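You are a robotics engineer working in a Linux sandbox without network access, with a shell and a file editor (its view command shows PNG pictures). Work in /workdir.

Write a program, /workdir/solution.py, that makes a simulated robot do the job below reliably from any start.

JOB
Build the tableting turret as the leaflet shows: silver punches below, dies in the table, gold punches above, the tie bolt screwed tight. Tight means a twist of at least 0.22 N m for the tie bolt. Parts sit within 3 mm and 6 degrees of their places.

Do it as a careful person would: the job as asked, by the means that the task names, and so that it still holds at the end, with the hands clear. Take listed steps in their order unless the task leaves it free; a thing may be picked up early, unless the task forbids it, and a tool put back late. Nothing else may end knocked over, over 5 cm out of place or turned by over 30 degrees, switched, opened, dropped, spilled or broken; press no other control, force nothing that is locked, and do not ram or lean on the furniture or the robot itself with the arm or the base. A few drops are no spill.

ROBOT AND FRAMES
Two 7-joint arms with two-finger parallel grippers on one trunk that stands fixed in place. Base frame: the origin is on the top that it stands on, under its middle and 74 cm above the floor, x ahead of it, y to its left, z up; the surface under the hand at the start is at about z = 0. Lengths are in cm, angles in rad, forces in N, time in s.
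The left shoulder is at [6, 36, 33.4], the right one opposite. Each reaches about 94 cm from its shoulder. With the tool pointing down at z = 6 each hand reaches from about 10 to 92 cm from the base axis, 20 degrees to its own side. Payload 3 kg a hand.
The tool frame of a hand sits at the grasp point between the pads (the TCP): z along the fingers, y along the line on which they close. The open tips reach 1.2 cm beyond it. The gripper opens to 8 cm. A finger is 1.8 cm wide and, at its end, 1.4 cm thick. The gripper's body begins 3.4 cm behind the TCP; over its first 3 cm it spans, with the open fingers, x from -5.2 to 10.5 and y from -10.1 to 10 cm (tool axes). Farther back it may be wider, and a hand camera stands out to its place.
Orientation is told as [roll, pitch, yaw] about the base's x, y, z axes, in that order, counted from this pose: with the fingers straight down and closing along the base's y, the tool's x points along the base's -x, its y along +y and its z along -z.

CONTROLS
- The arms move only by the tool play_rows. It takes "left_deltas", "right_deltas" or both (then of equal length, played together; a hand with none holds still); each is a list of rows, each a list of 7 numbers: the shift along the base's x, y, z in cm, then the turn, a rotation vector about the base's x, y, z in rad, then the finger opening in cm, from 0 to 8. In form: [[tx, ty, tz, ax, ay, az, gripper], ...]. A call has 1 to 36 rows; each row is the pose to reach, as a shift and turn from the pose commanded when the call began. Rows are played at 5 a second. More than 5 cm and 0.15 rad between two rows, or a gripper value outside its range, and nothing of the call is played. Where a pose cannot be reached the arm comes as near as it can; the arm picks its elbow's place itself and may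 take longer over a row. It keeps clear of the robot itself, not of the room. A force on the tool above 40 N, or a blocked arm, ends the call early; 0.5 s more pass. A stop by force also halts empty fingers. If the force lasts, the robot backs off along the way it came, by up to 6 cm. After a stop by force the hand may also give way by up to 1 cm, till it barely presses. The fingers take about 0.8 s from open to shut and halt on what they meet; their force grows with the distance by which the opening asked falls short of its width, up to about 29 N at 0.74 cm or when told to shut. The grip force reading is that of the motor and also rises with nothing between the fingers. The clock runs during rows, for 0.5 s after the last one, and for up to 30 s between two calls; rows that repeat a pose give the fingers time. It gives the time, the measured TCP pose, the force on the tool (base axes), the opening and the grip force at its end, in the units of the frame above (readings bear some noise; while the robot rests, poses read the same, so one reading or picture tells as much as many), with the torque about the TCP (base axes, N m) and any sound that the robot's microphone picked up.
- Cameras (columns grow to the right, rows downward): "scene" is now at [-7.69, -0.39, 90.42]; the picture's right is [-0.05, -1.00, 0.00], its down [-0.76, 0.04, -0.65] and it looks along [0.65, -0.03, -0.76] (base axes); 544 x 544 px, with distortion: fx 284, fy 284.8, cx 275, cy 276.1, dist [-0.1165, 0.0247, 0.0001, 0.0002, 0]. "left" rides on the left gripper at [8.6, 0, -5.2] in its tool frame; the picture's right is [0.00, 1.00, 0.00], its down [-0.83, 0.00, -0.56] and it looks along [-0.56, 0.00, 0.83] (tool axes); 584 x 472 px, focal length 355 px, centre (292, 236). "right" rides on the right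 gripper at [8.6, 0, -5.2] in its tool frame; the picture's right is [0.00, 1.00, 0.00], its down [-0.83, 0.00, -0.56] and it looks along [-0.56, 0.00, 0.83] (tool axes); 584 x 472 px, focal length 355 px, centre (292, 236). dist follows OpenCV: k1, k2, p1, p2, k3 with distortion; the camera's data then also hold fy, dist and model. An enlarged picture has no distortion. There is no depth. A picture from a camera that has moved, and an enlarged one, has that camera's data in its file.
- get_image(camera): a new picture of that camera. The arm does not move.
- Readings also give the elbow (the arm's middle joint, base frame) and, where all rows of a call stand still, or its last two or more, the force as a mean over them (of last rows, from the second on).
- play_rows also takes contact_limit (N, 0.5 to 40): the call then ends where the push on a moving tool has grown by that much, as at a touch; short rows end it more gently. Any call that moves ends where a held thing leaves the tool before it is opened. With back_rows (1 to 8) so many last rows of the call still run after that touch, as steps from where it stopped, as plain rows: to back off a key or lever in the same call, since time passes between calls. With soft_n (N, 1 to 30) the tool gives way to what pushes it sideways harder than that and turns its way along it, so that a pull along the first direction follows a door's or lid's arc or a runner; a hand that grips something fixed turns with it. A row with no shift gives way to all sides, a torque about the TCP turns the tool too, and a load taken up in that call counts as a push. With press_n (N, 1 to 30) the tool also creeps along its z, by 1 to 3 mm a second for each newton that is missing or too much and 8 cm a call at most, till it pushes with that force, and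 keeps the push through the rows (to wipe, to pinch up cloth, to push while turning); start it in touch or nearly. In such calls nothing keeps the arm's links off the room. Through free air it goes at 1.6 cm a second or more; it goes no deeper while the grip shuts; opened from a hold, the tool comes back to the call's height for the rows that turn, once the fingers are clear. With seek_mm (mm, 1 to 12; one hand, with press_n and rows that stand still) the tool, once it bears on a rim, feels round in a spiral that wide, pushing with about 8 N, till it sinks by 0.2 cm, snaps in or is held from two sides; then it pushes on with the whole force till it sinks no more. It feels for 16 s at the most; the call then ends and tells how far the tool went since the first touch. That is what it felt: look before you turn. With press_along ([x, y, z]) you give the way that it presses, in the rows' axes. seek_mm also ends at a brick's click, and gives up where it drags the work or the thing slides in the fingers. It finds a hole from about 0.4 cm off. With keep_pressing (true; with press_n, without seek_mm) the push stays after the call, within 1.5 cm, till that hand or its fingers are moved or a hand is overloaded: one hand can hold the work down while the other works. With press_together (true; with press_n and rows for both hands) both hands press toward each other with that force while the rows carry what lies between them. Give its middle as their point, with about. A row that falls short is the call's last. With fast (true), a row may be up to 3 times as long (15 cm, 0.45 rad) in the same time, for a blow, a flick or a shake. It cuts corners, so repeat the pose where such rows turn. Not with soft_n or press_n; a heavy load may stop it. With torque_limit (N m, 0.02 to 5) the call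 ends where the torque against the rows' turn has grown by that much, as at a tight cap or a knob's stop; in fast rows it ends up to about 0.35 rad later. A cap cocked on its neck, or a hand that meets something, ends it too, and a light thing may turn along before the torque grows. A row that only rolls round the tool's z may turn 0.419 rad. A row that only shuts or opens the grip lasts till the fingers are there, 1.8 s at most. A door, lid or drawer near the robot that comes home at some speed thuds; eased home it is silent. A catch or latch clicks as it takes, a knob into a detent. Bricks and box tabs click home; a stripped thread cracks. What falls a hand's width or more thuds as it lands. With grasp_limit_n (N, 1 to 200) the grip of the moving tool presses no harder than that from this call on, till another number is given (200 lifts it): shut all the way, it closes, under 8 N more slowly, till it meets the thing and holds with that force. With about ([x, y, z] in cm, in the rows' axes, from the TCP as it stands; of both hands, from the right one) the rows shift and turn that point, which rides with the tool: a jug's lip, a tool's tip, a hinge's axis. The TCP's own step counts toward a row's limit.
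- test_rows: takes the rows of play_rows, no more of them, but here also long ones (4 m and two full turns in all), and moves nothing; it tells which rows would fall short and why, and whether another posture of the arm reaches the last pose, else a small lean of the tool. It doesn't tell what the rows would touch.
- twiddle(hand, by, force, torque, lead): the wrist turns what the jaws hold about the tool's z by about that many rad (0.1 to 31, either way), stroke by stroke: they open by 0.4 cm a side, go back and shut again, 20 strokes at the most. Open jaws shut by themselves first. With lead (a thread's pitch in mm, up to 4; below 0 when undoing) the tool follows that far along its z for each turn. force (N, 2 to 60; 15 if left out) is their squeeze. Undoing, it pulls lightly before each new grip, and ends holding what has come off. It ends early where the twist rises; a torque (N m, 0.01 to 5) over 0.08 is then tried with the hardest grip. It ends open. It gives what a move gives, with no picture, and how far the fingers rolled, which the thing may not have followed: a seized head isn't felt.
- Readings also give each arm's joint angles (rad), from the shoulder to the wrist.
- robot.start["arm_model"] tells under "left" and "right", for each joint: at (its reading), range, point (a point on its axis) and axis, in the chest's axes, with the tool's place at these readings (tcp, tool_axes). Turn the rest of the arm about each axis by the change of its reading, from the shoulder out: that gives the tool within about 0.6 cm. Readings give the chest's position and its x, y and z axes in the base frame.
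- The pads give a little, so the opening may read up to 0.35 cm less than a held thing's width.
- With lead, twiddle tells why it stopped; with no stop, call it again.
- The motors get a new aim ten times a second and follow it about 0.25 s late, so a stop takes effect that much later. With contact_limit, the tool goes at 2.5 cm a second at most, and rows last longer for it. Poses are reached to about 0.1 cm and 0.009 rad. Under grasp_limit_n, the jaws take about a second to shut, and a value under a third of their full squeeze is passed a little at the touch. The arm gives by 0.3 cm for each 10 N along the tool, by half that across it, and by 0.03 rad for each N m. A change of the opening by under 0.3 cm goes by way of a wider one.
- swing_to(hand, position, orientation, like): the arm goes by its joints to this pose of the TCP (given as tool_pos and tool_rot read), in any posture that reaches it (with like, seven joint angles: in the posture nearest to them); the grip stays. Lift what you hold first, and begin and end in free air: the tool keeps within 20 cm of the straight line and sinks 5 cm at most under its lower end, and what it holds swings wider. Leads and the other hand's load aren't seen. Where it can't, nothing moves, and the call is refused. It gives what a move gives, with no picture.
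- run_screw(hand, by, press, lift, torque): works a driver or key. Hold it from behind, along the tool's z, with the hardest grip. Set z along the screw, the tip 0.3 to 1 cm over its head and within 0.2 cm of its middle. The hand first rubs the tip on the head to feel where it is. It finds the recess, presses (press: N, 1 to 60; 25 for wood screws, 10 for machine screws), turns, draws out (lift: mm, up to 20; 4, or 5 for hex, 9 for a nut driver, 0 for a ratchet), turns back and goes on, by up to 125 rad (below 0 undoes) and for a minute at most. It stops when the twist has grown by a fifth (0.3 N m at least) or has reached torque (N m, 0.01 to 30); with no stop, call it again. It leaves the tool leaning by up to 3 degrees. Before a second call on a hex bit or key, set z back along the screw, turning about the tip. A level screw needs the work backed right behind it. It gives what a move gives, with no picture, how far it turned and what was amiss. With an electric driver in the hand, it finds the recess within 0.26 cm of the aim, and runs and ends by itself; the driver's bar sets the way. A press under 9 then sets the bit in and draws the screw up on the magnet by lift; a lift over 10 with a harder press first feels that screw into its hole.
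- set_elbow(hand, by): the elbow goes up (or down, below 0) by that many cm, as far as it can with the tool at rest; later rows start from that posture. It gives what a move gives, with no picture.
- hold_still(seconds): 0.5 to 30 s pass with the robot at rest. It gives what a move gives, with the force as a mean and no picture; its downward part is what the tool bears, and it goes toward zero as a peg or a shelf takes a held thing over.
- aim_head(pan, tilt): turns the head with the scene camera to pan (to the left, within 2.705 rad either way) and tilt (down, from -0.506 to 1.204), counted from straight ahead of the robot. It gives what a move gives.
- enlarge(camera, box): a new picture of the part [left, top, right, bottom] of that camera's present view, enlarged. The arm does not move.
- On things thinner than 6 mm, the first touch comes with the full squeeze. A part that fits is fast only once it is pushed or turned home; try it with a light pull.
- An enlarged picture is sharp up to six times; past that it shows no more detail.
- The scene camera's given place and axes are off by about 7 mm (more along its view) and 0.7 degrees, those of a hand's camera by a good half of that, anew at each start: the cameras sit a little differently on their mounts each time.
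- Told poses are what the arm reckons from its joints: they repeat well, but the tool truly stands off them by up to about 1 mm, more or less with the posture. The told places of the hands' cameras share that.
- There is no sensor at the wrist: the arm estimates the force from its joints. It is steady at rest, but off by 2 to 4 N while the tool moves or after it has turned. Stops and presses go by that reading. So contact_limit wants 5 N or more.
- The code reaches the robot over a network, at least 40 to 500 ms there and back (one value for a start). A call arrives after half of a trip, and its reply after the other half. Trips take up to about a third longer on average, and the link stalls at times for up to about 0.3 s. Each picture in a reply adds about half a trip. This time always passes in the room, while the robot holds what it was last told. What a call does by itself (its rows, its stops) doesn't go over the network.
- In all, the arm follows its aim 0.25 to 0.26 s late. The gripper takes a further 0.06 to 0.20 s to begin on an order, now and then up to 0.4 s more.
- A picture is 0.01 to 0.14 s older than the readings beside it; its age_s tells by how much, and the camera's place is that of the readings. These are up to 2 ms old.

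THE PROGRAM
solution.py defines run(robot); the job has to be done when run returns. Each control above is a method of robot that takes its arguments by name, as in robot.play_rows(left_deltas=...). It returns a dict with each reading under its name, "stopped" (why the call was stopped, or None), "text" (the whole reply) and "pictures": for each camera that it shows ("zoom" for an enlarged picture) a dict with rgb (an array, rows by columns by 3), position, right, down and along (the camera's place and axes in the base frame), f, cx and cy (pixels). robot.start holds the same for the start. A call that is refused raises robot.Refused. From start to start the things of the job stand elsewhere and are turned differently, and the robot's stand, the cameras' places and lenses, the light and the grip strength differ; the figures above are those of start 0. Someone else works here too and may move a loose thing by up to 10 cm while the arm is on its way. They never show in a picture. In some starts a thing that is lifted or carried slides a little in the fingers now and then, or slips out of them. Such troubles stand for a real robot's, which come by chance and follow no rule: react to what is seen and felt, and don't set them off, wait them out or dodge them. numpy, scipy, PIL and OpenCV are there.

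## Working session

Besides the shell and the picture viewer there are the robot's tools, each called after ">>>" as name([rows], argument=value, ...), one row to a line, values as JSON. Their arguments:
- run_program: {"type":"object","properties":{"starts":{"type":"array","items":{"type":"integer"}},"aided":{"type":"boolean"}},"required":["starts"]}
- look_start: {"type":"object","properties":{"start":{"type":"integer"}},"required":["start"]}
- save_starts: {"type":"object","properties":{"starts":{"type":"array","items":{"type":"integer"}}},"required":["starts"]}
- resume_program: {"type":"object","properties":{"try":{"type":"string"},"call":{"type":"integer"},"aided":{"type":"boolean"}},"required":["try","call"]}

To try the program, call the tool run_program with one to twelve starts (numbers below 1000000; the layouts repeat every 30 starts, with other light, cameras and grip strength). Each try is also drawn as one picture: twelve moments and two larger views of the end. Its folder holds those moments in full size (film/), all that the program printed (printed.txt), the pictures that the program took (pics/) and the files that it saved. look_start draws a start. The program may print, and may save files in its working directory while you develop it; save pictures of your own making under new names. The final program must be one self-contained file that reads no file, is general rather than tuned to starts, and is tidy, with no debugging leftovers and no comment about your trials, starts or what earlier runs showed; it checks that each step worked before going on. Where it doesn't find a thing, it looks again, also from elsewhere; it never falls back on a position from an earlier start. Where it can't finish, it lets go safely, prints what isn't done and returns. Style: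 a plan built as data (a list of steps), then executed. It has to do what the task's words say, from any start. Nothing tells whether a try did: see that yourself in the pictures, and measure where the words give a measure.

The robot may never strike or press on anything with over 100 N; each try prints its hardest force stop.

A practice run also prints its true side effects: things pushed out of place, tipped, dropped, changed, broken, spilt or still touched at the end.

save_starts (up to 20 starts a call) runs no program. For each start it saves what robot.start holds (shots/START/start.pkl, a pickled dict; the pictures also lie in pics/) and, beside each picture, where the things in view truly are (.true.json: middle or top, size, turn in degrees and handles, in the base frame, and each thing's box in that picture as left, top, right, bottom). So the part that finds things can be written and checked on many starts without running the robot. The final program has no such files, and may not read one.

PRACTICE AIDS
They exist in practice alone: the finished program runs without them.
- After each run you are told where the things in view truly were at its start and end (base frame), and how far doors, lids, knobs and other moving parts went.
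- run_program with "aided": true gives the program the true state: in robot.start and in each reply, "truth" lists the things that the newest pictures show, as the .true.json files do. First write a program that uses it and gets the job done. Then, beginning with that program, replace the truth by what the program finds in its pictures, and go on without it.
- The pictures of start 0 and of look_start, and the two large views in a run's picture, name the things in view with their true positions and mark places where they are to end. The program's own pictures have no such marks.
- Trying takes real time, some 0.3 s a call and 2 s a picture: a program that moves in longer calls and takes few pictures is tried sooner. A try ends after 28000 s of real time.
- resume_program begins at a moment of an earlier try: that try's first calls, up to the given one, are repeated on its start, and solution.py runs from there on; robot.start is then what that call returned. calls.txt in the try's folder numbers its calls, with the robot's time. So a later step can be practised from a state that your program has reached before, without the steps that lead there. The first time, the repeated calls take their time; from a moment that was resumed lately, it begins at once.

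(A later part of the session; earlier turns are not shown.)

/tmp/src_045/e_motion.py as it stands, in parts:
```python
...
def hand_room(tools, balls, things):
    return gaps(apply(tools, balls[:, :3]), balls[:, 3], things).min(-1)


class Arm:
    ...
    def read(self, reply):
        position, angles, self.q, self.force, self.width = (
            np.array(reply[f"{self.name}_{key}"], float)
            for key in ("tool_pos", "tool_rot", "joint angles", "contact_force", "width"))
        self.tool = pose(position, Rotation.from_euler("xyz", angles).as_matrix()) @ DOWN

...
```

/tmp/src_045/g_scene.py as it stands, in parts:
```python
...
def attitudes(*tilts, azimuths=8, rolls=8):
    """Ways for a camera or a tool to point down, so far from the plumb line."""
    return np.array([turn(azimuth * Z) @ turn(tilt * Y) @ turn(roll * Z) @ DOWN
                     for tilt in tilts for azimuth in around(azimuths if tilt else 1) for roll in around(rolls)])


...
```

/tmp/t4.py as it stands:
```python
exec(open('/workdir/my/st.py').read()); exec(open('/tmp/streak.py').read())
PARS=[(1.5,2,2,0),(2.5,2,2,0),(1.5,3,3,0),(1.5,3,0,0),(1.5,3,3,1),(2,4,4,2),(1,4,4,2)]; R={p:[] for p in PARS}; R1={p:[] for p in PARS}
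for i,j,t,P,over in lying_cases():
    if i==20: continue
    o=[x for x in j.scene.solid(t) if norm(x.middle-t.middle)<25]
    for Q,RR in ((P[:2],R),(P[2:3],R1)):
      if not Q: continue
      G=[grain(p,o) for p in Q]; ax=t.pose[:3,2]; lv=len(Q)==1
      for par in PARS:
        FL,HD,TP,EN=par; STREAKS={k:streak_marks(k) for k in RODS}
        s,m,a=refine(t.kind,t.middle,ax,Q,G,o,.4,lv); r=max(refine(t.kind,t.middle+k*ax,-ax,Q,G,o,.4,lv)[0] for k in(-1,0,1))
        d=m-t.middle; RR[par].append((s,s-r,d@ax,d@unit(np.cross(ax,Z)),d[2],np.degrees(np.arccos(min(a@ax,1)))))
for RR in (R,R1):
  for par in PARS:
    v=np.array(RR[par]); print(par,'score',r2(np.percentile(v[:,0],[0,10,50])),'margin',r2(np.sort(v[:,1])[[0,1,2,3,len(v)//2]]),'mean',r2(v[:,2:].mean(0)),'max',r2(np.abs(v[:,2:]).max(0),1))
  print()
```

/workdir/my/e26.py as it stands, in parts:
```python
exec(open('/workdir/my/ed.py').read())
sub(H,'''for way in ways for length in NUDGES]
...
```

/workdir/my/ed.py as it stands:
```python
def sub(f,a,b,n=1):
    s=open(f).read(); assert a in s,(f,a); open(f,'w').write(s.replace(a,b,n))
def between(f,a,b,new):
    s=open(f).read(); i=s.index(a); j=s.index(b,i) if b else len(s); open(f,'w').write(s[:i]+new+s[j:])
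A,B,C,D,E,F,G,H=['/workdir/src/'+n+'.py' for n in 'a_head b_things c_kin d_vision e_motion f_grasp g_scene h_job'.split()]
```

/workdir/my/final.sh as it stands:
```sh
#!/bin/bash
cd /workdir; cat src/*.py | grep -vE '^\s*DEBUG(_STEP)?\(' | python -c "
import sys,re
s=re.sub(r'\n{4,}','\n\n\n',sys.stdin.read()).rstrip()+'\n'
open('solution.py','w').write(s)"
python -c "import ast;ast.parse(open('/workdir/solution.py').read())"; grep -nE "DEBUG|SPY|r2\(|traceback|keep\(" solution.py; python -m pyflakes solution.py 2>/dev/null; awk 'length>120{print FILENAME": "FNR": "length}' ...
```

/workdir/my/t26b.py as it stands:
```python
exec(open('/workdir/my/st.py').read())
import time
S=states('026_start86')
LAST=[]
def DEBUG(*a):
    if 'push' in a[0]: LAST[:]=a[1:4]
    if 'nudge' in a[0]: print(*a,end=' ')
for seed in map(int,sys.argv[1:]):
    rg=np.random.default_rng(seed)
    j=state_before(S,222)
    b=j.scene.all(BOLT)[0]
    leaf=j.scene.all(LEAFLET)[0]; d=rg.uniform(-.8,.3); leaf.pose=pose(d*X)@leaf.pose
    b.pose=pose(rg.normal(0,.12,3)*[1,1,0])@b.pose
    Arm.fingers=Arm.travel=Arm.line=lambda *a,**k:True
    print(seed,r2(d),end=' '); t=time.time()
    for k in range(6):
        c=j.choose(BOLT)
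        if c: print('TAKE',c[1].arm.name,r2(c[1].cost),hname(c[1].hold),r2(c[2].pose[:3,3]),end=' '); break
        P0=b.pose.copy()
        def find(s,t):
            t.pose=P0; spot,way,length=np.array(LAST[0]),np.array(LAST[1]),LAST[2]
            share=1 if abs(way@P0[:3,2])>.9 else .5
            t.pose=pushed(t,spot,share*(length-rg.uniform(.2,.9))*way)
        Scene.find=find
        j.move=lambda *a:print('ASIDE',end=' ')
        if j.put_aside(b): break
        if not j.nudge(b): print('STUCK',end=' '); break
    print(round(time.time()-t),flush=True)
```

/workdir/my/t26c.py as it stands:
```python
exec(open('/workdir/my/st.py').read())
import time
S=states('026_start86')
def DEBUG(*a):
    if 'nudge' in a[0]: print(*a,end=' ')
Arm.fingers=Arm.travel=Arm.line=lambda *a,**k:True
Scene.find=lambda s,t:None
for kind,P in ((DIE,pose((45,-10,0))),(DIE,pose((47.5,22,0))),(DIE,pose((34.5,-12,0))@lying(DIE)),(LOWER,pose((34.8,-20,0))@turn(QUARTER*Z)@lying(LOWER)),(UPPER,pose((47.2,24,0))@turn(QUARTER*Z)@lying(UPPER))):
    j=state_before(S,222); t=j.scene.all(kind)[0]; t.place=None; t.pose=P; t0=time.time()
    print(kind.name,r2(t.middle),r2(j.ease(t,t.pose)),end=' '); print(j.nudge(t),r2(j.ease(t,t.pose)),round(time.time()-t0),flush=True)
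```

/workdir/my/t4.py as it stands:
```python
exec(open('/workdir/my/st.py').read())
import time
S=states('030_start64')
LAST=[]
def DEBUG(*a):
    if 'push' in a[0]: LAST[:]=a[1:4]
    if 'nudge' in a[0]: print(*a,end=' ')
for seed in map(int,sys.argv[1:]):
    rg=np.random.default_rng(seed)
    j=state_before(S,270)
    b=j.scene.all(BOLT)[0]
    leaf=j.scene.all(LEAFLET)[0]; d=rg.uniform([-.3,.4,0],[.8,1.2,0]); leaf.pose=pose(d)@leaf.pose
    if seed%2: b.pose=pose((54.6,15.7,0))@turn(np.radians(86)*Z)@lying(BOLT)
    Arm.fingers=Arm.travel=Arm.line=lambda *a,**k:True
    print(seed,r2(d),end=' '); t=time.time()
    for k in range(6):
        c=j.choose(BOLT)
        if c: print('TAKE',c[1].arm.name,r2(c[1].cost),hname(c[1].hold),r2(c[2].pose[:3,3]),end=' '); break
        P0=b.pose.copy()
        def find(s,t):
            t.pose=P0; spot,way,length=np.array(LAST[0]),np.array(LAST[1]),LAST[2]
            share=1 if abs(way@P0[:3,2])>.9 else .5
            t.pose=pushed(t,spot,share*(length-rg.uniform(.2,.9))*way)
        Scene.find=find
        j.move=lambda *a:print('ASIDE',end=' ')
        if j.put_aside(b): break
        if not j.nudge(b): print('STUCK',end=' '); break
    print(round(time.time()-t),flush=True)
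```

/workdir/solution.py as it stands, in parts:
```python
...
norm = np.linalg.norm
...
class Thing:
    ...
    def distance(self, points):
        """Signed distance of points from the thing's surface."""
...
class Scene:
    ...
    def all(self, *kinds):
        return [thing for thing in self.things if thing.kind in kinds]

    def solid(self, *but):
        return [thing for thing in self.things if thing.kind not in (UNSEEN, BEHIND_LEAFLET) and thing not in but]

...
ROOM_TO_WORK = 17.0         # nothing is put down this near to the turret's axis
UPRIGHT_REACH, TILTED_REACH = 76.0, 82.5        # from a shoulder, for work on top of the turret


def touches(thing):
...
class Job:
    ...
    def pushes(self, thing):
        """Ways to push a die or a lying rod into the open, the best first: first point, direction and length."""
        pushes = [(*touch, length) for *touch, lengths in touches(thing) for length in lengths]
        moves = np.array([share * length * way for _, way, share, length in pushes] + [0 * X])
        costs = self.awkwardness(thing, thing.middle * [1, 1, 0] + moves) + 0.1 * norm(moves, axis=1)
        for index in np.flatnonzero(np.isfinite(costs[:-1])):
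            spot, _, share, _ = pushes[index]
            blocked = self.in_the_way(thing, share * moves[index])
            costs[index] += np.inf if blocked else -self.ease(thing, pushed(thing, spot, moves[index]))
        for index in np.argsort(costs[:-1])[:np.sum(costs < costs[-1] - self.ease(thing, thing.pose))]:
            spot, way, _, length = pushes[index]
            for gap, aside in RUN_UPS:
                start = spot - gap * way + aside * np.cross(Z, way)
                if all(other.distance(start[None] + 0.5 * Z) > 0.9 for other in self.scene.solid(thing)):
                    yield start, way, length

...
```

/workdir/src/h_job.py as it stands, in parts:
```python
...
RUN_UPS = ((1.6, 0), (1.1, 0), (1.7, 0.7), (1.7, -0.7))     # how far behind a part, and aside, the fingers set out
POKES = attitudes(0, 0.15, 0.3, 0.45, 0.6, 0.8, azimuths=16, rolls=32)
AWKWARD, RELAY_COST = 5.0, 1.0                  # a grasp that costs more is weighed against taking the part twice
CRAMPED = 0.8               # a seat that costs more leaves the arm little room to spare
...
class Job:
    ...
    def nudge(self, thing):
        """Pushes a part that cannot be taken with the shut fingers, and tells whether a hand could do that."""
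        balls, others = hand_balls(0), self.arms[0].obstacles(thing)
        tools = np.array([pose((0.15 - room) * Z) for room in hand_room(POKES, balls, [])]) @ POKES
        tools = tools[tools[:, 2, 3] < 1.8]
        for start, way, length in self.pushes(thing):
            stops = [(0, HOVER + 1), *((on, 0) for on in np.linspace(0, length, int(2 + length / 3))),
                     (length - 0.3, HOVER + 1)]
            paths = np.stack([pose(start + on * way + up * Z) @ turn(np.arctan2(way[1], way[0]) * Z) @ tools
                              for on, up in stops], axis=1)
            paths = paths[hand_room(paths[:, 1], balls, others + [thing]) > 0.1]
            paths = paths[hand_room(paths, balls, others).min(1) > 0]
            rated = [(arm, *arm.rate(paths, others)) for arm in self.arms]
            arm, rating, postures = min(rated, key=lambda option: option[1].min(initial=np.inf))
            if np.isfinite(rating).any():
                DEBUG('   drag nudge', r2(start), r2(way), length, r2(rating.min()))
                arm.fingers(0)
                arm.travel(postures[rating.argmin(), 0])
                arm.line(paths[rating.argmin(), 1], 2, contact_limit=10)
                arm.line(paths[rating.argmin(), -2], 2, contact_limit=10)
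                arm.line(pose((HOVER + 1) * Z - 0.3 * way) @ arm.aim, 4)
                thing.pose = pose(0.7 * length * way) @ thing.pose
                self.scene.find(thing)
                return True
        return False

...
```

```bash
cd /workdir && tail -3 /tmp/a.txt | cut -c1-200; pkill -f my/tall.py; export OMP_NUM_THREADS=1 OPENBLAS_NUM_THREADS=1; python my/t26b.py 0 3 5 > /tmp/c.txt & python my/t26c.py; wait; cat /tmp/c.txt; my/final.sh; cp solution.py /tmp/solution_047.py; diff /tmp/solution_045.py solution.py; tail -8 solution.py
```

```text
4 tie bolt [52.5, 15.7, 1.2] leaf [50.6, -0.9] 2.2 0.0 [52.11, 18.46, 2.21] [-0.14, 0.99, 0.0] 17.0 0.11 -> 8.29 
8 tie bolt [54.2, -1.7, 1.2] leaf [48.8, -3.2] 4.16 4.16 [52.7, -5.78, 0.0] [0.87, -0.5, 0.0] 4.0 0.05 -> 7.33 
10 tie bolt [46.0, -29.8, 1.2] leaf [50.3, -3.3] 0.0 0.0 [43.7, -33.33, 0.0] [0.71, -0.71, 0.0] 6.5 0.06 -> 4.61 
ring die [45.0, -10.0, 1.11] 0.0 False 0.0 17
ring die [47.5, 22.0, 1.11] 6.73    drag nudge [47.35, 18.72, 0.0] [0.26, 0.97, 0.0] 17.0 0.11 True 11.17 7
ring die [34.5, -12.0, 1.51] 0.0    drag nudge [34.67, -15.35, 0.0] [-0.26, 0.97, 0.0] 4.0 0.8 True 0.0 13
lower punch [34.8, -20.0, 1.07] 0.0    drag nudge [34.1, -11.63, 0.0] [-0.0, -1.0, 0.0] 17.0 2.65 True 6.59 10
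upper punch [47.2, 24.0, 1.07] 0.0    drag nudge [47.2, 15.73, 0.0] [0.0, 1.0, 0.0] 17.0 0.12 True 7.52 3
0 -0.1    drag nudge [49.42, 4.04, 0.0] [-0.71, 0.71, 0.0] 6.5 1.99 TAKE left 13.02 (4.5, -106) [23.0, -24.8, 0.4] 17
3 -0.71    drag nudge [49.55, 4.58, 0.0] [-0.71, 0.71, 0.0] 4.0 0.5 TAKE left 13.02 (4.5, -106) [23.0, -24.8, 0.4] 19
5 0.09    drag nudge [49.27, 3.94, 0.0] [-0.71, 0.71, 0.0] 6.5 2.03 TAKE left 10.12 (1.5, -75) [16.2, -18.0, 0.4] 15
  2278  14997 118901 solution.py
332c332
<     spin = turn(np.cross(lever, move) / max(lever @ lever, 1))
---
>     spin = turn(np.cross(unit(lever), unit(lever + move)))
1767a1768,1784
> def touches(thing):
>     """Where a die or a lying rod can be pushed: point, direction, its middle's share of the way, and lengths."""
>     def rear(point, way):
>         return (point + (thing.distance(point[None] - 2 * way)[0] - 2) * way) * [1, 1, 0]
> 
>     ways = SPINS[:, :3, 0]
>     if thing.kind not in RODS:
>         return [(rear(thing.middle, way), way, 1, NUDGES + SHOVES[2:]) for way in ways]
>     axis, ends = unit(thing.pose[:3, 2] * [1, 1, 0]), apply(thing.pose, [1.5 * Z, (thing.kind.height - 1) * Z])
>     found = [(rear(end, way), way, 1, SHOVES) for end, way in zip(ends, (axis, -axis))]
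>     found += [(rear(end, way), way, 0.5, NUDGES) for end in ends for way in ways[np.abs(ways @ axis) < 0.65]]
>     if thing.kind is BOLT:                      # just above the shank, the fingers can draw it along by its knob
>         collar = apply(thing.pose, [BOLT.stack[0][2] * Z])[0] + 0.5 * Z
>         found += [(collar, turn(angle * Z)[:3, :3] @ axis, 1, SHOVES) for angle in (0, 0.25, -0.25)]
>     return found
> 
> 
2045,2052c2062,2063
<         axis, ways = unit(thing.pose[:3, 2] * [1, 1, 0]), SPINS[:, :3, 0]
<         pushes = [(thing.middle, way, length, 1) for way in ways for length in NUDGES + SHOVES[2:]]
<         if thing.kind in RODS:
<             ends = apply(thing.pose, [1.5 * Z, (thing.kind.height - 1) * Z])
<             pushes = [(end, way, length, 1) for end, way in zip(ends, (axis, -axis)) for length in SHOVES]
<             pushes += [(end, way, length, 0.5) for end in ends for way in ways[np.abs(ways @ axis) < 0.65]
<                        for length in NUDGES]
<         moves = np.array([share * length * way for _, way, length, share in pushes] + [0 * X])
---
>         pushes = [(*touch, length) for *touch, lengths in touches(thing) for length in lengths]
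>         moves = np.array([share * length * way for _, way, share, length in pushes] + [0 * X])
2055c2066
<             spot, *_, share = pushes[index]
---
>             spot, _, share, _ = pushes[index]
2059,2060c2070
<             spot, way, length, _ = pushes[index]
<             back = (spot + (thing.distance(spot[None] - 2 * way)[0] - 2) * way) * [1, 1, 0]
---
>             spot, way, _, length = pushes[index]
2062c2072
<                 start = back - gap * way + aside * np.cross(Z, way)
---
>                 start = spot - gap * way + aside * np.cross(Z, way)
            failures[step] += 1
    return [other for other in plan if other is step or other not in done]


def run(robot):
    job = Job(robot)
    undone = carry_out(job, PLAN) + carry_out(job, WIND_DOWN)
    print("Not done: " + "; ".join(step.what for step in undone) if undone else "The turret is built.")
```

```bash
cd /workdir && export OMP_NUM_THREADS=1 OPENBLAS_NUM_THREADS=1; ( time timeout -s INT 70 python my/tall.py 10 11 12 ) > /tmp/a.txt 2>&1 & ( time timeout -s INT 70 python my/tall.py 13 14 ) > /tmp/b.txt 2>&1; wait; tail -n 12 /tmp/a.txt /tmp/b.txt | cut -c1-200
```

```text
==> /tmp/a.txt <==
           ~~~~~~~^^^^^^
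  File "<string>", line 2108, in nudge
  File "<string>", line 952, in hand_room
  File "<string>", line 939, in gaps
  File "<string>", line 314, in distance
    return umr_maximum(a, axis, None, out, keepdims, initial, where)
KeyboardInterrupt

real	1m10.197s
user	1m7.629s
sys	0m2.147s

==> /tmp/b.txt <==
14 ring die [7.4, 23.0, 1.1] leaf [51.0, 1.0] 2.77 2.77 [10.68, 23.15, 0.0] [-0.97, -0.26, 0.0] 13.0 2.28 -> 7.33 
done

real	0m32.805s
user	0m31.962s
sys	0m0.482s
```

```bash
cd /workdir && head -3 /tmp/a.txt | cut -c1-200; cat > my/e4.py <<'E'
exec(open('/workdir/my/ed.py').read())
sub(H,'''            paths = paths[hand_room(paths, balls, others).min(1) > 0]
''','''            paths = paths[self.random.permutation(len(paths))[:POKES_WEIGHED]]
            paths = paths[hand_room(paths, balls, others).min(1) > 0]
''')
sub(H,'''POKES = attitudes(0, 0.15, 0.3, 0.45, 0.6, 0.8, azimuths=16, rolls=32)
''','''POKES, POKES_WEIGHED = attitudes(0, 0.15, 0.3, 0.45, 0.6, 0.8, azimuths=16, rolls=32), 120
''')
E
python my/e4.py; export OMP_NUM_THREADS=1 OPENBLAS_NUM_THREADS=1; ( time timeout -s INT 80 python -u my/tall.py 10 11 12 ) > /tmp/a.txt 2>&1 & ( time timeout -s INT 80 python -u my/tall.py 4 26 27 8; python my/t4.py 1 5 ) > /tmp/b.txt 2>&1; wait; head -n 14 /tmp/a.txt /tmp/b.txt | cut -c1-200
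```

```text
10 tie bolt [46.0, -29.8, 1.2] leaf [50.3, -3.3] 0.0 0.0 [43.7, -33.33, 0.0] [0.71, -0.71, 0.0] 6.5 0.06 -> 4.61 
11 ring die [88.3, -6.4, 1.1] leaf [48.9, -3.0] 3.89 3.22 Traceback (most recent call last):
  File "/workdir/my/tall.py", line 26, in <module>
==> /tmp/a.txt <==
10 tie bolt [46.0, -29.8, 1.2] leaf [50.3, -3.3] 0.0 0.0 [43.7, -33.33, 0.0] [0.71, -0.71, 0.0] 6.5 0.06 -> 4.61 
11 ring die [88.3, -6.4, 1.1] leaf [48.9, -3.0] 3.89 3.22 Traceback (most recent call last):
  File "/workdir/my/tall.py", line 26, in <module>
    if not j.nudge(part): print('STUCK',end=' '); break
           ~~~~~~~^^^^^^
  File "<string>", line 2107, in nudge
  File "<string>", line 952, in hand_room
  File "<string>", line 939, in gaps
  File "<string>", line 311, in distance
KeyboardInterrupt

real	1m20.212s
user	1m16.784s
sys	0m2.097s

==> /tmp/b.txt <==
4 tie bolt [52.5, 15.7, 1.2] leaf [50.6, -0.9] 2.2 0.0 [52.11, 18.46, 2.21] [-0.14, 0.99, 0.0] 17.0 0.11 -> 8.29 
26 tie bolt [47.4, 0.9, 1.2] leaf [51.0, 1.0] 0.0 0.0 [49.48, 4.82, 0.0] [-0.71, 0.71, 0.0] 4.0 0.14 -> 3.22 
27 tie bolt [55.7, 8.5, 1.2] leaf [49.0, -3.0] 6.44 2.2 [55.27, 11.24, 2.21] [-0.16, 0.99, 0.0] 17.0 0.06 -> 8.09 
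8 tie bolt [54.2, -1.7, 1.2] leaf [48.8, -3.2] 4.16 4.16 [52.7, -5.78, 0.0] [0.87, -0.5, 0.0] 4.0 0.05 -> 7.33 
done

real	1m8.911s
user	1m6.791s
sys	0m1.047s
1 [0.26, 1.16, 0.0]    drag nudge [55.19, 18.49, 2.21] [-0.18, 0.98, 0.0] 17.0 0.82 TAKE left 1.4 (12.8, -75) [69.74, -7.23, 13.0] 7
5 [0.59, 1.05, 0.0]    drag nudge [55.19, 18.49, 2.21] [-0.18, 0.98, 0.0] 17.0 0.7 TAKE left 1.41 (12.8, -75) [69.74, -7.23, 13.0] 6
```

```bash
cd /workdir && cat > my/e4.py <<'E'
exec(open('/workdir/my/ed.py').read())
sub(H,'''                if all(other.distance(start[None] + 0.5 * Z) > 0.9 for other in self.scene.solid(thing)):
''','''                room = min(other.distance(start[None] + 0.5 * Z) for other in self.scene.solid(thing))
                if room > 0.9 and any(norm(start - arm.kinematics.shoulder) < FULL_REACH for arm in self.arms):
''')
sub(H,'''UPRIGHT_REACH, TILTED_REACH = 76.0, 82.5        # from a shoulder, for work on top of the turret
''','''UPRIGHT_REACH, TILTED_REACH = 76.0, 82.5        # from a shoulder, for work on top of the turret
FULL_REACH = 100.0          # from a shoulder to the fingers of a stretched arm
''')
E
python my/e4.py; export OMP_NUM_THREADS=1 OPENBLAS_NUM_THREADS=1; python my/t4.py 0 1 > /tmp/b.txt 2>&1 & python my/t26b.py 3; wait; cat /tmp/b.txt; my/final.sh; cp solution.py /tmp/solution_047.py
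```

```text
3 -0.71    drag nudge [49.55, 4.58, 0.0] [-0.71, 0.71, 0.0] 4.0 0.5 TAKE left 13.02 (4.5, -106) [23.0, -24.8, 0.4] 16
0 [0.4, 0.62, 0.0]    drag nudge [52.01, 18.3, 2.21] [-0.15, 0.99, 0.0] 17.0 0.11 TAKE left 1.46 (12.8, -75) [69.74, -7.23, 13.0] 13
1 [0.26, 1.16, 0.0]    drag nudge [55.19, 18.49, 2.21] [-0.18, 0.98, 0.0] 17.0 0.82 TAKE left 1.4 (12.8, -75) [69.74, -7.23, 13.0] 8
  2281  15029 119189 solution.py
```

>>> run_program(starts=[154,133,135,136,138,139,140,141,142,143])

```text
start 154: the program ran to its end; ended at 946 s after 369 calls; force stops 0; side effects: none; picture: runs/047_start154/film.png
truly, at the start (base frame, cm): turret base middle [74.5, -3.0, 6.6], turned 90.0 degrees; die table middle [89.9, -5.3, 3.9], turned 88.0 degrees; punch guide middle [86.2, 12.1, 2.2], turned -3.0 degrees; lower punch middle [60.7, -32.6, 7.5], turned 89.0 degrees; ring die middle [93.2, -27.1, 1.1], turned -177.0 degrees; upper punch middle [60.8, 4.2, 7.5], turned 87.0 degrees; lower punch middle [60.8, -27.1, 7.5], turned 89.0 degrees; ring die middle [81.3, -15.0, 1.1], turned 111.0 degrees; upper punch middle [61.1, 9.7, 7.5], turned 87.0 degrees; lower punch middle [61.0, -21.6, 7.5], turned 89.0 degrees; ring die middle [92.4, -21.4, 1.1], turned 175.0 degrees; upper punch middle [61.4, 15.2, 7.5], turned 87.0 degrees; lower punch middle [61.1, -16.2, 7.5], turned 89.0 degrees; ring die middle [69.8, -38.7, 1.5], turned -58.0 degrees; upper punch middle [61.7, 20.7, 7.5], turned 87.0 degrees; tie bolt middle [52.4, 15.6, 1.2], turned 32.0 degrees
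truly, at the end (base frame, cm): turret base middle [71.6, -2.7, 6.6], turned 92.0 degrees; die table middle [71.6, -2.7, 16.3], turned 92.0 degrees; punch guide middle [71.5, -2.7, 21.6], turned -87.0 degrees; lower punch middle [67.8, -2.8, 7.9], turned 90.0 degrees; upper punch middle [67.8, -2.9, 21.2], turned 91.0 degrees; lower punch middle [71.7, -6.5, 7.9], turned 62.0 degrees; upper punch middle [71.7, -6.5, 21.2], turned 94.0 degrees; lower punch middle [71.4, 1.1, 7.9], turned 124.0 degrees; ring die middle [67.8, -2.9, 14.3], turned -179.0 degrees; upper punch middle [71.4, 1.1, 21.2], turned 63.0 degrees; upper punch middle [75.4, -2.6, 21.2], turned 34.0 degrees; tie bolt middle [71.6, -2.7, 19.3], turned -82.0 degrees
fit lower punch 1 of 4: the lower punch slipped out of the left hand
fit ring die 3 of 4: the ring die slipped out of the right hand
fit ring die 4 of 4: the ring die slipped out of the right hand
The turret is built.

start 133: the program ran to its end; ended at 834 s after 321 calls; force stops 0; side effects: none; picture: runs/047_start133/film.png
truly, at the start (base frame, cm): turret base middle [26.0, -2.9, 6.6], turned -95.0 degrees; die table middle [25.0, 14.5, 3.9], turned -78.0 degrees; punch guide middle [19.3, -23.5, 2.2], turned 117.0 degrees; lower punch middle [43.6, 25.4, 7.5], turned -90.0 degrees; ring die middle [11.1, -3.0, 1.1], turned -158.0 degrees; upper punch middle [45.3, 1.1, 7.5], turned -94.0 degrees; lower punch middle [43.6, 19.9, 7.5], turned -90.0 degrees; ring die middle [12.2, 15.1, 1.1], turned 137.0 degrees; upper punch middle [44.9, -4.4, 7.5], turned -94.0 degrees; lower punch middle [43.6, 14.4, 7.5], turned -90.0 degrees; ring die middle [14.0, 23.0, 1.1], turned 12.0 degrees; upper punch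 middle [44.5, -9.8, 7.5], turned -94.0 degrees; lower punch middle [43.5, 8.9, 7.5], turned -90.0 degrees; ring die middle [39.9, 38.2, 1.1], turned 122.0 degrees; upper punch middle [44.1, -15.3, 7.5], turned -94.0 degrees; tie bolt middle [40.0, -32.9, 1.2], turned -174.0 degrees
truly, at the end (base frame, cm): turret base middle [26.0, -2.9, 6.6], turned -95.0 degrees; die table middle [26.0, -3.0, 16.3], turned -96.0 degrees; punch guide middle [26.0, -3.0, 21.6], turned 84.0 degrees; lower punch middle [22.2, -2.7, 7.9], turned 176.0 degrees; upper punch middle [29.8, -3.4, 21.2], turned -155.0 degrees; lower punch middle [26.4, 0.8, 7.9], turned -127.0 degrees; ring die middle [26.4, 0.8, 14.3], turned -157.0 degrees; upper punch middle [22.2, -2.6, 21.2], turned -174.0 degrees; ring die middle [22.2, -2.6, 14.3], turned -171.0 degrees; upper punch middle [25.7, -6.8, 21.2], turned -106.0 degrees; upper punch middle [26.4, 0.8, 21.2], turned -79.0 degrees; tie bolt middle [26.0, -2.9, 19.3], turned -140.0 degrees
The turret is built.

start 135: the program ran to its end; ended at 774 s after 316 calls; force stops 0; side effects: none; picture: runs/047_start135/film.png
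truly, at the start (base frame, cm): turret base middle [78.3, -3.2, 6.6], turned 94.0 degrees; die table middle [79.8, -19.2, 3.9], turned 83.0 degrees; punch guide middle [78.8, 15.8, 2.2], turned 167.0 degrees; lower punch middle [62.2, -33.3, 7.5], turned 98.0 degrees; ring die middle [51.5, -37.6, 1.1], turned 69.0 degrees; upper punch middle [54.6, 6.9, 7.5], turned 69.0 degrees; lower punch middle [61.4, -27.8, 7.5], turned 98.0 degrees; ring die middle [61.8, -50.0, 1.1], turned -151.0 degrees; upper punch middle [56.6, 12.0, 7.5], turned 69.0 degrees; lower punch middle [60.7, -22.4, 7.5], turned 98.0 degrees; ring die middle [78.0, -47.7, 1.1], turned -57.0 degrees; upper punch middle [58.5, 17.1, 7.5], turned 69.0 degrees; lower punch middle [59.9, -16.9, 7.5], turned 98.0 degrees; ring die middle [52.1, -28.1, 1.1], turned 3.0 degrees; upper punch middle [60.5, 22.3, 7.5], turned 69.0 degrees; tie bolt middle [60.4, -5.2, 1.2], turned -49.0 degrees
truly, at the end (base frame, cm): turret base middle [73.6, -5.1, 6.6], turned 97.0 degrees; die table middle [73.6, -5.1, 16.2], turned 97.0 degrees; punch guide middle [73.7, -5.1, 21.6], turned -172.0 degrees; lower punch middle [74.1, -9.0, 7.9], turned 131.0 degrees; ring die middle [74.1, -8.9, 14.3], turned 91.0 degrees; upper punch middle [69.9, -5.6, 21.2], turned 21.0 degrees; lower punch middle [69.9, -5.6, 7.9], turned 85.0 degrees; ring die middle [73.2, -1.3, 14.3], turned -113.0 degrees; upper punch middle [73.1, -1.3, 21.2], turned 88.0 degrees; lower punch middle [77.4, -4.6, 7.9], turned 139.0 degrees; upper punch middle [74.1, -8.9, 21.2], turned 85.0 degrees; lower punch middle [73.2, -1.4, 7.9], turned 81.0 degrees; ring die middle [69.9, -5.6, 14.3], turned 176.0 degrees; upper punch middle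 [77.4, -4.6, 21.2], turned 37.0 degrees; tie bolt middle [73.6, -5.1, 19.3], turned 116.0 degrees
The turret is built.

start 136: the program ran to its end; ended at 893 s after 326 calls; force stops 1, the hardest at 40 N; side effects: none; picture: runs/047_start136/film.png
truly, at the start (base frame, cm): turret base middle [75.8, 1.9, 6.6], turned -147.0 degrees; die table middle [88.3, -17.6, 3.9], turned 18.0 degrees; punch guide middle [73.8, 22.0, 2.2], turned -14.0 degrees; lower punch middle [58.0, -32.2, 7.5], turned 92.0 degrees; ring die middle [61.2, -42.4, 1.1], turned -11.0 degrees; upper punch middle [59.7, 4.8, 7.5], turned 89.0 degrees; lower punch middle [57.8, -26.7, 7.5], turned 92.0 degrees; ring die middle [57.4, -5.2, 1.1], turned 97.0 degrees; upper punch middle [59.8, 10.3, 7.5], turned 89.0 degrees; lower punch middle [57.6, -21.2, 7.5], turned 92.0 degrees; ring die middle [89.2, -43.0, 1.1], turned 48.0 degrees; upper punch middle [59.8, 15.8, 7.5], turned 89.0 degrees; lower punch middle [57.4, -15.7, 7.5], turned 92.0 degrees; ring die middle [92.9, -37.3, 1.1], turned -111.0 degrees; upper punch middle [59.9, 21.3, 7.5], turned 89.0 degrees; tie bolt middle [49.5, 25.5, 1.2], turned -177.0 degrees
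truly, at the end (base frame, cm): turret base middle [72.7, 4.0, 6.6], turned -149.0 degrees; die table middle [72.7, 4.0, 16.3], turned 31.0 degrees; punch guide middle [72.7, 4.0, 21.6], turned -58.0 degrees; lower punch middle [69.5, 2.1, 7.9], turned 107.0 degrees; upper punch middle [69.5, 2.0, 21.2], turned 160.0 degrees; lower punch middle [70.8, 7.3, 7.9], turned 107.0 degrees; ring die middle [75.9, 5.9, 14.3], turned -158.0 degrees; upper punch middle [75.9, 6.0, 21.2], turned 8.0 degrees; ring die middle [70.8, 7.2, 14.3], turned 19.0 degrees; upper punch middle [74.7, 0.7, 21.2], turned 151.0 degrees; lower punch middle [76.0, 5.9, 7.9], turned 78.0 degrees; upper punch middle [70.7, 7.2, 21.2], turned 52.0 degrees; tie bolt middle [72.7, 4.0, 19.3], turned -38.0 degrees
The turret is built.

start 138: the program ran to its end; ended at 817 s after 334 calls; force stops 0; side effects: none; picture: runs/047_start138/film.png
truly, at the start (base frame, cm): turret base middle [76.2, 0.1, 6.6], turned 76.0 degrees; die table middle [76.3, -18.8, 3.9], turned 102.0 degrees; punch guide middle [85.0, 23.0, 2.2], turned 103.0 degrees; lower punch middle [62.5, -33.1, 7.5], turned 92.0 degrees; ring die middle [91.5, -29.1, 1.1], turned -41.0 degrees; upper punch middle [54.1, -3.7, 7.5], turned 79.0 degrees; lower punch middle [62.3, -27.6, 7.5], turned 92.0 degrees; ring die middle [52.9, -32.1, 1.1], turned 59.0 degrees; upper punch middle [55.1, 1.7, 7.5], turned 79.0 degrees; lower punch middle [62.1, -22.1, 7.5], turned 92.0 degrees; ring die middle [88.9, -7.9, 1.1], turned 73.0 degrees; upper punch middle [56.2, 7.1, 7.5], turned 79.0 degrees; lower punch middle [62.0, -16.6, 7.5], turned 92.0 degrees; ring die middle [70.2, -34.3, 1.5], turned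 60.0 degrees; upper punch middle [57.2, 12.5, 7.5], turned 79.0 degrees; tie bolt middle [52.1, 33.1, 1.2], turned -161.0 degrees
truly, at the end (base frame, cm): turret base middle [71.8, -1.6, 6.6], turned 75.0 degrees; die table middle [71.9, -1.7, 16.3], turned 165.0 degrees; punch guide middle [71.9, -1.7, 21.6], turned 75.0 degrees; lower punch middle [68.2, -0.6, 7.9], turned 153.0 degrees; ring die middle [70.9, -5.3, 14.3], turned 65.0 degrees; upper punch middle [72.8, 2.0, 21.2], turned 90.0 degrees; lower punch middle [70.9, -5.3, 7.9], turned 104.0 degrees; ring die middle [72.8, 2.0, 14.3], turned 165.0 degrees; upper punch middle [68.2, -0.7, 21.2], turned 119.0 degrees; lower punch middle [72.8, 2.1, 7.9], turned 61.0 degrees; ring die middle [68.2, -0.7, 14.3], turned 118.0 degrees; upper punch middle [75.5, -2.7, 21.2], turned 175.0 degrees; lower punch middle [75.5, -2.6, 7.9], turned 164.0 degrees; ring die middle [75.5, -2.6, 14.3], turned 104.0 degrees; upper punch middle [70.9, -5.3, 21.2], turned 19.0 degrees; tie bolt middle [71.8, -1.6, 19.3], turned -27.0 degrees
The turret is built.

start 139: the program ran to its end; ended at 883 s after 341 calls; force stops 0; side effects: none; picture: runs/047_start139/film.png
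truly, at the start (base frame, cm): turret base middle [25.9, 4.8, 6.6], turned -91.0 degrees; die table middle [18.6, 20.1, 3.9], turned 2.0 degrees; punch guide middle [17.6, -16.1, 2.2], turned 43.0 degrees; lower punch middle [42.9, 22.0, 7.5], turned -90.0 degrees; ring die middle [38.3, 36.7, 1.1], turned 8.0 degrees; upper punch middle [33.5, -9.3, 7.5], turned -79.0 degrees; lower punch middle [42.9, 16.5, 7.5], turned -90.0 degrees; ring die middle [26.4, 33.3, 1.5], turned 78.0 degrees; upper punch middle [34.5, -14.7, 7.5], turned -79.0 degrees; lower punch middle [42.9, 11.0, 7.5], turned -90.0 degrees; ring die middle [4.4, 19.9, 1.1], turned -13.0 degrees; upper punch middle [35.6, -20.1, 7.5], turned -79.0 degrees; lower punch middle [42.9, 5.5, 7.5], turned -90.0 degrees; ring die middle [46.6, 37.4, 1.1], turned 19.0 degrees; upper punch middle [36.6, -25.5, 7.5], turned -79.0 degrees; tie bolt middle [46.6, -25.4, 1.2], turned 12.0 degrees
truly, at the end (base frame, cm): turret base middle [26.0, 4.8, 6.6], turned -91.0 degrees; die table middle [26.0, 4.7, 16.3], turned 178.0 degrees; punch guide middle [25.9, 4.7, 21.6], turned 179.0 degrees; lower punch middle [22.2, 4.8, 7.9], turned -34.0 degrees; upper punch middle [29.8, 4.6, 21.2], turned -10.0 degrees; lower punch middle [26.1, 8.5, 7.9], turned -78.0 degrees; ring die middle [26.1, 8.5, 14.3], turned 166.0 degrees; upper punch middle [26.0, 8.5, 21.2], turned -106.0 degrees; ring die middle [22.1, 4.8, 14.3], turned -91.0 degrees; upper punch middle [25.8, 0.9, 21.2], turned -79.0 degrees; upper punch middle [22.1, 4.8, 21.2], turned -125.0 degrees; tie bolt middle [26.0, 4.8, 19.3], turned -124.0 degrees
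The turret is built.

start 140: the program ran to its end; ended at 847 s after 342 calls; force stops 0; side effects: none; picture: runs/047_start140/film.png
truly, at the start (base frame, cm): turret base middle [86.5, -1.2, 6.6], turned 85.0 degrees; die table middle [73.9, -17.6, 3.9], turned 93.0 degrees; punch guide middle [75.2, 18.9, 2.2], turned 167.0 degrees; lower punch middle [59.0, -25.8, 7.5], turned 86.0 degrees; ring die middle [87.0, -21.3, 1.1], turned -95.0 degrees; upper punch middle [57.4, 0.0, 7.5], turned 92.0 degrees; lower punch middle [59.4, -20.3, 7.5], turned 86.0 degrees; ring die middle [74.8, 3.7, 1.1], turned -159.0 degrees; upper punch middle [57.2, 5.5, 7.5], turned 92.0 degrees; lower punch middle [59.8, -14.8, 7.5], turned 86.0 degrees; ring die middle [65.7, -50.4, 1.1], turned 119.0 degrees; upper punch middle [57.1, 11.0, 7.5], turned 92.0 degrees; lower punch middle [60.2, -9.4, 7.5], turned 86.0 degrees; ring die middle [71.2, -37.7, 1.5], turned 179.0 degrees; upper punch middle [56.9, 16.5, 7.5], turned 92.0 degrees; tie bolt middle [56.2, 33.7, 1.2], turned -60.0 degrees
truly, at the end (base frame, cm): turret base middle [74.3, -6.5, 6.6], turned 82.0 degrees; die table middle [74.3, -6.5, 16.3], turned 81.0 degrees; punch guide middle [74.3, -6.5, 21.6], turned 82.0 degrees; lower punch middle [73.8, -10.2, 7.9], turned 110.0 degrees; ring die middle [73.8, -10.2, 14.3], turned -27.0 degrees; upper punch middle [70.6, -6.0, 21.2], turned 50.0 degrees; lower punch middle [78.0, -7.1, 7.9], turned 110.0 degrees; ring die middle [70.6, -5.9, 14.3], turned -150.0 degrees; upper punch middle [78.1, -7.0, 21.2], turned -158.0 degrees; lower punch middle [74.9, -2.7, 7.9], turned 66.0 degrees; ring die middle [74.9, -2.7,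 14.3], turned 139.0 degrees; upper punch middle [73.8, -10.2, 21.2], turned 54.0 degrees; lower punch middle [70.6, -6.0, 7.9], turned 115.0 degrees; ring die middle [78.0, -7.0, 14.3], turned -163.0 degrees; upper punch middle [74.8, -2.7, 21.2], turned 71.0 degrees; tie bolt middle [74.3, -6.5, 19.3], turned -31.0 degrees
bring the turret base within reach: the die table slipped out of the right hand
bring the turret base within reach: the ring die slipped out of the left hand
The turret is built.

start 141: the program ran to its end; ended at 854 s after 331 calls; force stops 0; side effects: none; picture: runs/047_start141/film.png
truly, at the start (base frame, cm): turret base middle [76.8, -1.3, 6.6], turned -166.0 degrees; die table middle [80.0, -19.8, 3.9], turned -97.0 degrees; punch guide middle [87.3, 17.5, 2.2], turned 71.0 degrees; lower punch middle [60.5, -28.3, 7.5], turned 86.0 degrees; ring die middle [93.8, -31.4, 1.1], turned 141.0 degrees; upper punch middle [62.5, -2.0, 7.5], turned 102.0 degrees; lower punch middle [60.9, -22.8, 7.5], turned 86.0 degrees; ring die middle [53.4, -13.2, 1.1], turned 103.0 degrees; upper punch middle [61.4, 3.4, 7.5], turned 102.0 degrees; lower punch middle [61.2, -17.3, 7.5], turned 86.0 degrees; ring die middle [59.8, -42.7, 1.1], turned -166.0 degrees; upper punch middle [60.2, 8.8, 7.5], turned 102.0 degrees; lower punch middle [61.6, -11.8, 7.5], turned 86.0 degrees; ring die middle [51.7, -32.6, 1.1], turned -122.0 degrees; upper punch middle [59.1, 14.2, 7.5], turned 102.0 degrees; tie bolt middle [62.4, 33.8, 1.2], turned -159.0 degrees
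truly, at the end (base frame, cm): turret base middle [74.6, -5.8, 6.6], turned -164.0 degrees; die table middle [74.6, -5.8, 16.2], turned -73.0 degrees; punch guide middle [74.6, -5.8, 21.6], turned 18.0 degrees; lower punch middle [71.0, -6.9, 7.9], turned 89.0 degrees; upper punch middle [73.5, -2.1, 21.2], turned -167.0 degrees; lower punch middle [78.3, -4.7, 7.9], turned 123.0 degrees; upper punch middle [78.2, -4.7, 21.2], turned -145.0 degrees; lower punch middle [73.6, -2.1, 7.9], turned 135.0 degrees; upper punch middle [71.0, -6.9, 21.2], turned 50.0 degrees; lower punch middle [75.7, -9.4, 7.9], turned 168.0 degrees; ring die middle [75.7, -9.4, 14.3], turned 150.0 degrees; upper punch middle [75.8, -9.4, 21.2], turned 88.0 degrees; tie bolt middle [74.6, -5.8, 19.3], turned 51.0 degrees
The turret is built.

start 142: the program ran to its end; ended at 812 s after 327 calls; force stops 0; side effects: none; picture: runs/047_start142/film.png
truly, at the start (base frame, cm): turret base middle [82.7, -2.8, 6.6], turned 86.0 degrees; die table middle [76.8, -19.5, 3.9], turned 102.0 degrees; punch guide middle [72.8, 13.4, 2.2], turned 17.0 degrees; lower punch middle [59.2, -32.1, 7.5], turned 106.0 degrees; ring die middle [76.2, -30.7, 1.5], turned -48.0 degrees; upper punch middle [57.3, -6.5, 7.5], turned 97.0 degrees; lower punch middle [57.8, -26.8, 7.5], turned 106.0 degrees; ring die middle [65.1, -48.2, 1.1], turned 11.0 degrees; upper punch middle [56.6, -1.0, 7.5], turned 97.0 degrees; lower punch middle [56.3, -21.5, 7.5], turned 106.0 degrees; ring die middle [94.5, -43.0, 1.1], turned 120.0 degrees; upper punch middle [55.9, 4.5, 7.5], turned 97.0 degrees; lower punch middle [54.8, -16.2, 7.5], turned 106.0 degrees; ring die middle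 [52.7, -40.1, 1.1], turned -7.0 degrees; upper punch middle [55.2, 9.9, 7.5], turned 97.0 degrees; tie bolt middle [77.1, 26.6, 1.2], turned -8.0 degrees
truly, at the end (base frame, cm): turret base middle [73.6, -4.9, 6.6], turned 85.0 degrees; die table middle [73.6, -4.9, 16.3], turned 84.0 degrees; punch guide middle [73.6, -4.9, 21.6], turned 84.0 degrees; lower punch middle [69.8, -4.5, 7.9], turned 114.0 degrees; ring die middle [77.4, -5.3, 14.3], turned -1.0 degrees; upper punch middle [69.8, -4.5, 21.2], turned 125.0 degrees; lower punch middle [77.4, -5.2, 7.9], turned 144.0 degrees; upper punch middle [73.2, -8.7, 21.2], turned 68.0 degrees; lower punch middle [74.0, -1.1, 7.9], turned 128.0 degrees; ring die middle [69.8, -4.5, 14.3], turned 86.0 degrees; upper punch middle [74.0, -1.1, 21.2], turned 66.0 degrees; lower punch middle [73.2, -8.6, 7.9], turned -172.0 degrees; ring die middle [73.2, -8.7, 14.3], turned 17.0 degrees; upper punch middle [77.4, -5.3, 21.2], turned -156.0 degrees; tie bolt middle [73.6, -4.9, 19.3], turned 72.0 degrees
fit ring die 1 of 4: the ring die slipped out of the right hand
The turret is built.

start 143: the program ran to its end; ended at 797 s after 308 calls; force stops 0; side effects: none; picture: runs/047_start143/film.png
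truly, at the start (base frame, cm): turret base middle [74.5, -3.0, 6.6], turned 90.0 degrees; die table middle [72.1, -19.0, 3.9], turned 95.0 degrees; punch guide middle [86.9, 14.2, 2.2], turned -57.0 degrees; lower punch middle [57.8, -25.3, 7.5], turned 101.0 degrees; ring die middle [63.1, -34.4, 1.1], turned 95.0 degrees; upper punch middle [59.6, 1.0, 7.5], turned 99.0 degrees; lower punch middle [56.8, -19.9, 7.5], turned 101.0 degrees; ring die middle [78.3, -39.2, 1.5], turned -5.0 degrees; upper punch middle [58.8, 6.5, 7.5], turned 99.0 degrees; lower punch middle [55.8, -14.5, 7.5], turned 101.0 degrees; ring die middle [86.3, -43.9, 1.1], turned 87.0 degrees; upper punch middle [58.0, 11.9, 7.5], turned 99.0 degrees; lower punch middle [54.8, -9.1, 7.5], turned 101.0 degrees; ring die middle [93.2, -24.4, 1.1], turned 175.0 degrees; upper punch middle [57.1, 17.3, 7.5], turned 99.0 degrees; tie bolt middle [73.0, 23.6, 1.2], turned -8.0 degrees
truly, at the end (base frame, cm): turret base middle [74.5, -3.0, 6.6], turned 90.0 degrees; die table middle [74.5, -3.0, 16.3], turned 91.0 degrees; punch guide middle [74.5, -3.1, 21.6], turned -87.0 degrees; lower punch middle [74.5, -6.8, 7.9], turned 117.0 degrees; upper punch middle [70.7, -3.2, 21.2], turned 78.0 degrees; upper punch middle [78.3, -2.9, 21.2], turned -153.0 degrees; lower punch middle [74.5, 0.7, 7.9], turned 78.0 degrees; upper punch middle [74.3, 0.7, 21.2], turned 19.0 degrees; lower punch middle [70.7, -3.1, 7.9], turned 163.0 degrees; upper punch middle [74.6, -6.8, 21.2], turned 78.0 degrees; tie bolt middle [74.5, -3.0, 19.3], turned 10.0 degrees
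The turret is built.
```

```bash
cd /workdir && cat > my/verify.py <<'E'
import glob,json,cv2,numpy as np
B={154:(71.6,-2.7),133:(26,-2.9),135:(73.6,-5.1),136:(72.7,4),138:(71.8,-1.6),139:(26,4.8),140:(74.3,-6.5),141:(74.6,-5.8),142:(73.6,-4.9),143:(74.5,-3)}
def tile(f,d,pt,half,label):
    v=pt-d['position'];z=v@d['along'];u,w=d['cx']+d['f']*(v@d['right'])/z,d['cy']+d['f']*(v@d['down'])/z
    s=125/(half*d['f']/z)
    im=cv2.warpAffine(cv2.imread(f),np.array([[s,0,125-s*u],[0,s,125-s*w]]),(250,250),flags=cv2.INTER_CUBIC)
    return cv2.putText(im,label,(3,16),0,.55,(0,255,255),2)
T=[]
for n,b in B.items():
    fs=sorted(glob.glob(f'runs/047_start{n}/pics/*.png')); D=[(f,json.load(open(f[:-3]+'json'))) for f in fs if 'scene' not in f]
    for z,half in ((7.9,9),(14.3,7.5),(21.2,11)):
        pt=np.array([*b,z]); C=[(f,d) for f,d in D if np.linalg.norm(np.cross(pt-d['position'],d['along']))<1.0 and 24<np.linalg.norm(pt-d['position'])<36]
        f,d=C[-1]; T.append(tile(f,d,pt,half,f"{n}/{f.split('/')[-1][:3]}"))
cv2.imwrite('my/verify.png',np.vstack([np.hstack(T[i:i+6]) for i in range(0,30,6)]))
E
python my/verify.py; grep -vE "^[0-9]+ [0-9.]+ s [a-z_]+$" runs/047_start136/calls.txt runs/045_start129/calls.txt | head; cmp solution.py runs/047_start154/solution.py && echo same; grep -nE "open\(|pickle|truth|DEBUG|imwrite|sleep" solution.py; sed -n 1,30p solution.py
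```

```text
same
"""Builds the tableting turret: lower punches, die table, dies, guide, tie bolt, upper punches.

Lengths are in cm and angles in rad. A pose is a 4 x 4 matrix in the base frame. A part's own
frame stands at the middle of its underside, with z up as it sits in the finished turret.
"""
import heapq
from collections import Counter
from contextlib import suppress
from copy import copy
from dataclasses import dataclass, replace
from functools import cached_property

import cv2
import numpy as np
from scipy import fft, ndimage
from scipy.sparse import csgraph
from scipy.spatial.transform import Rotation

X, Y, Z = np.eye(3)
QUARTER = np.pi / 2
BENCH = np.array([[-5.0, -56.0], [104.0, 56.0]])        # the part of the bench that the hands can reach


class Trouble(Exception):
    """A step did not work out; it may be tried again once the things that it lost track of are found."""

    def __init__(self, what, *lost):
        super().__init__(what)
        self.lost = lost
```

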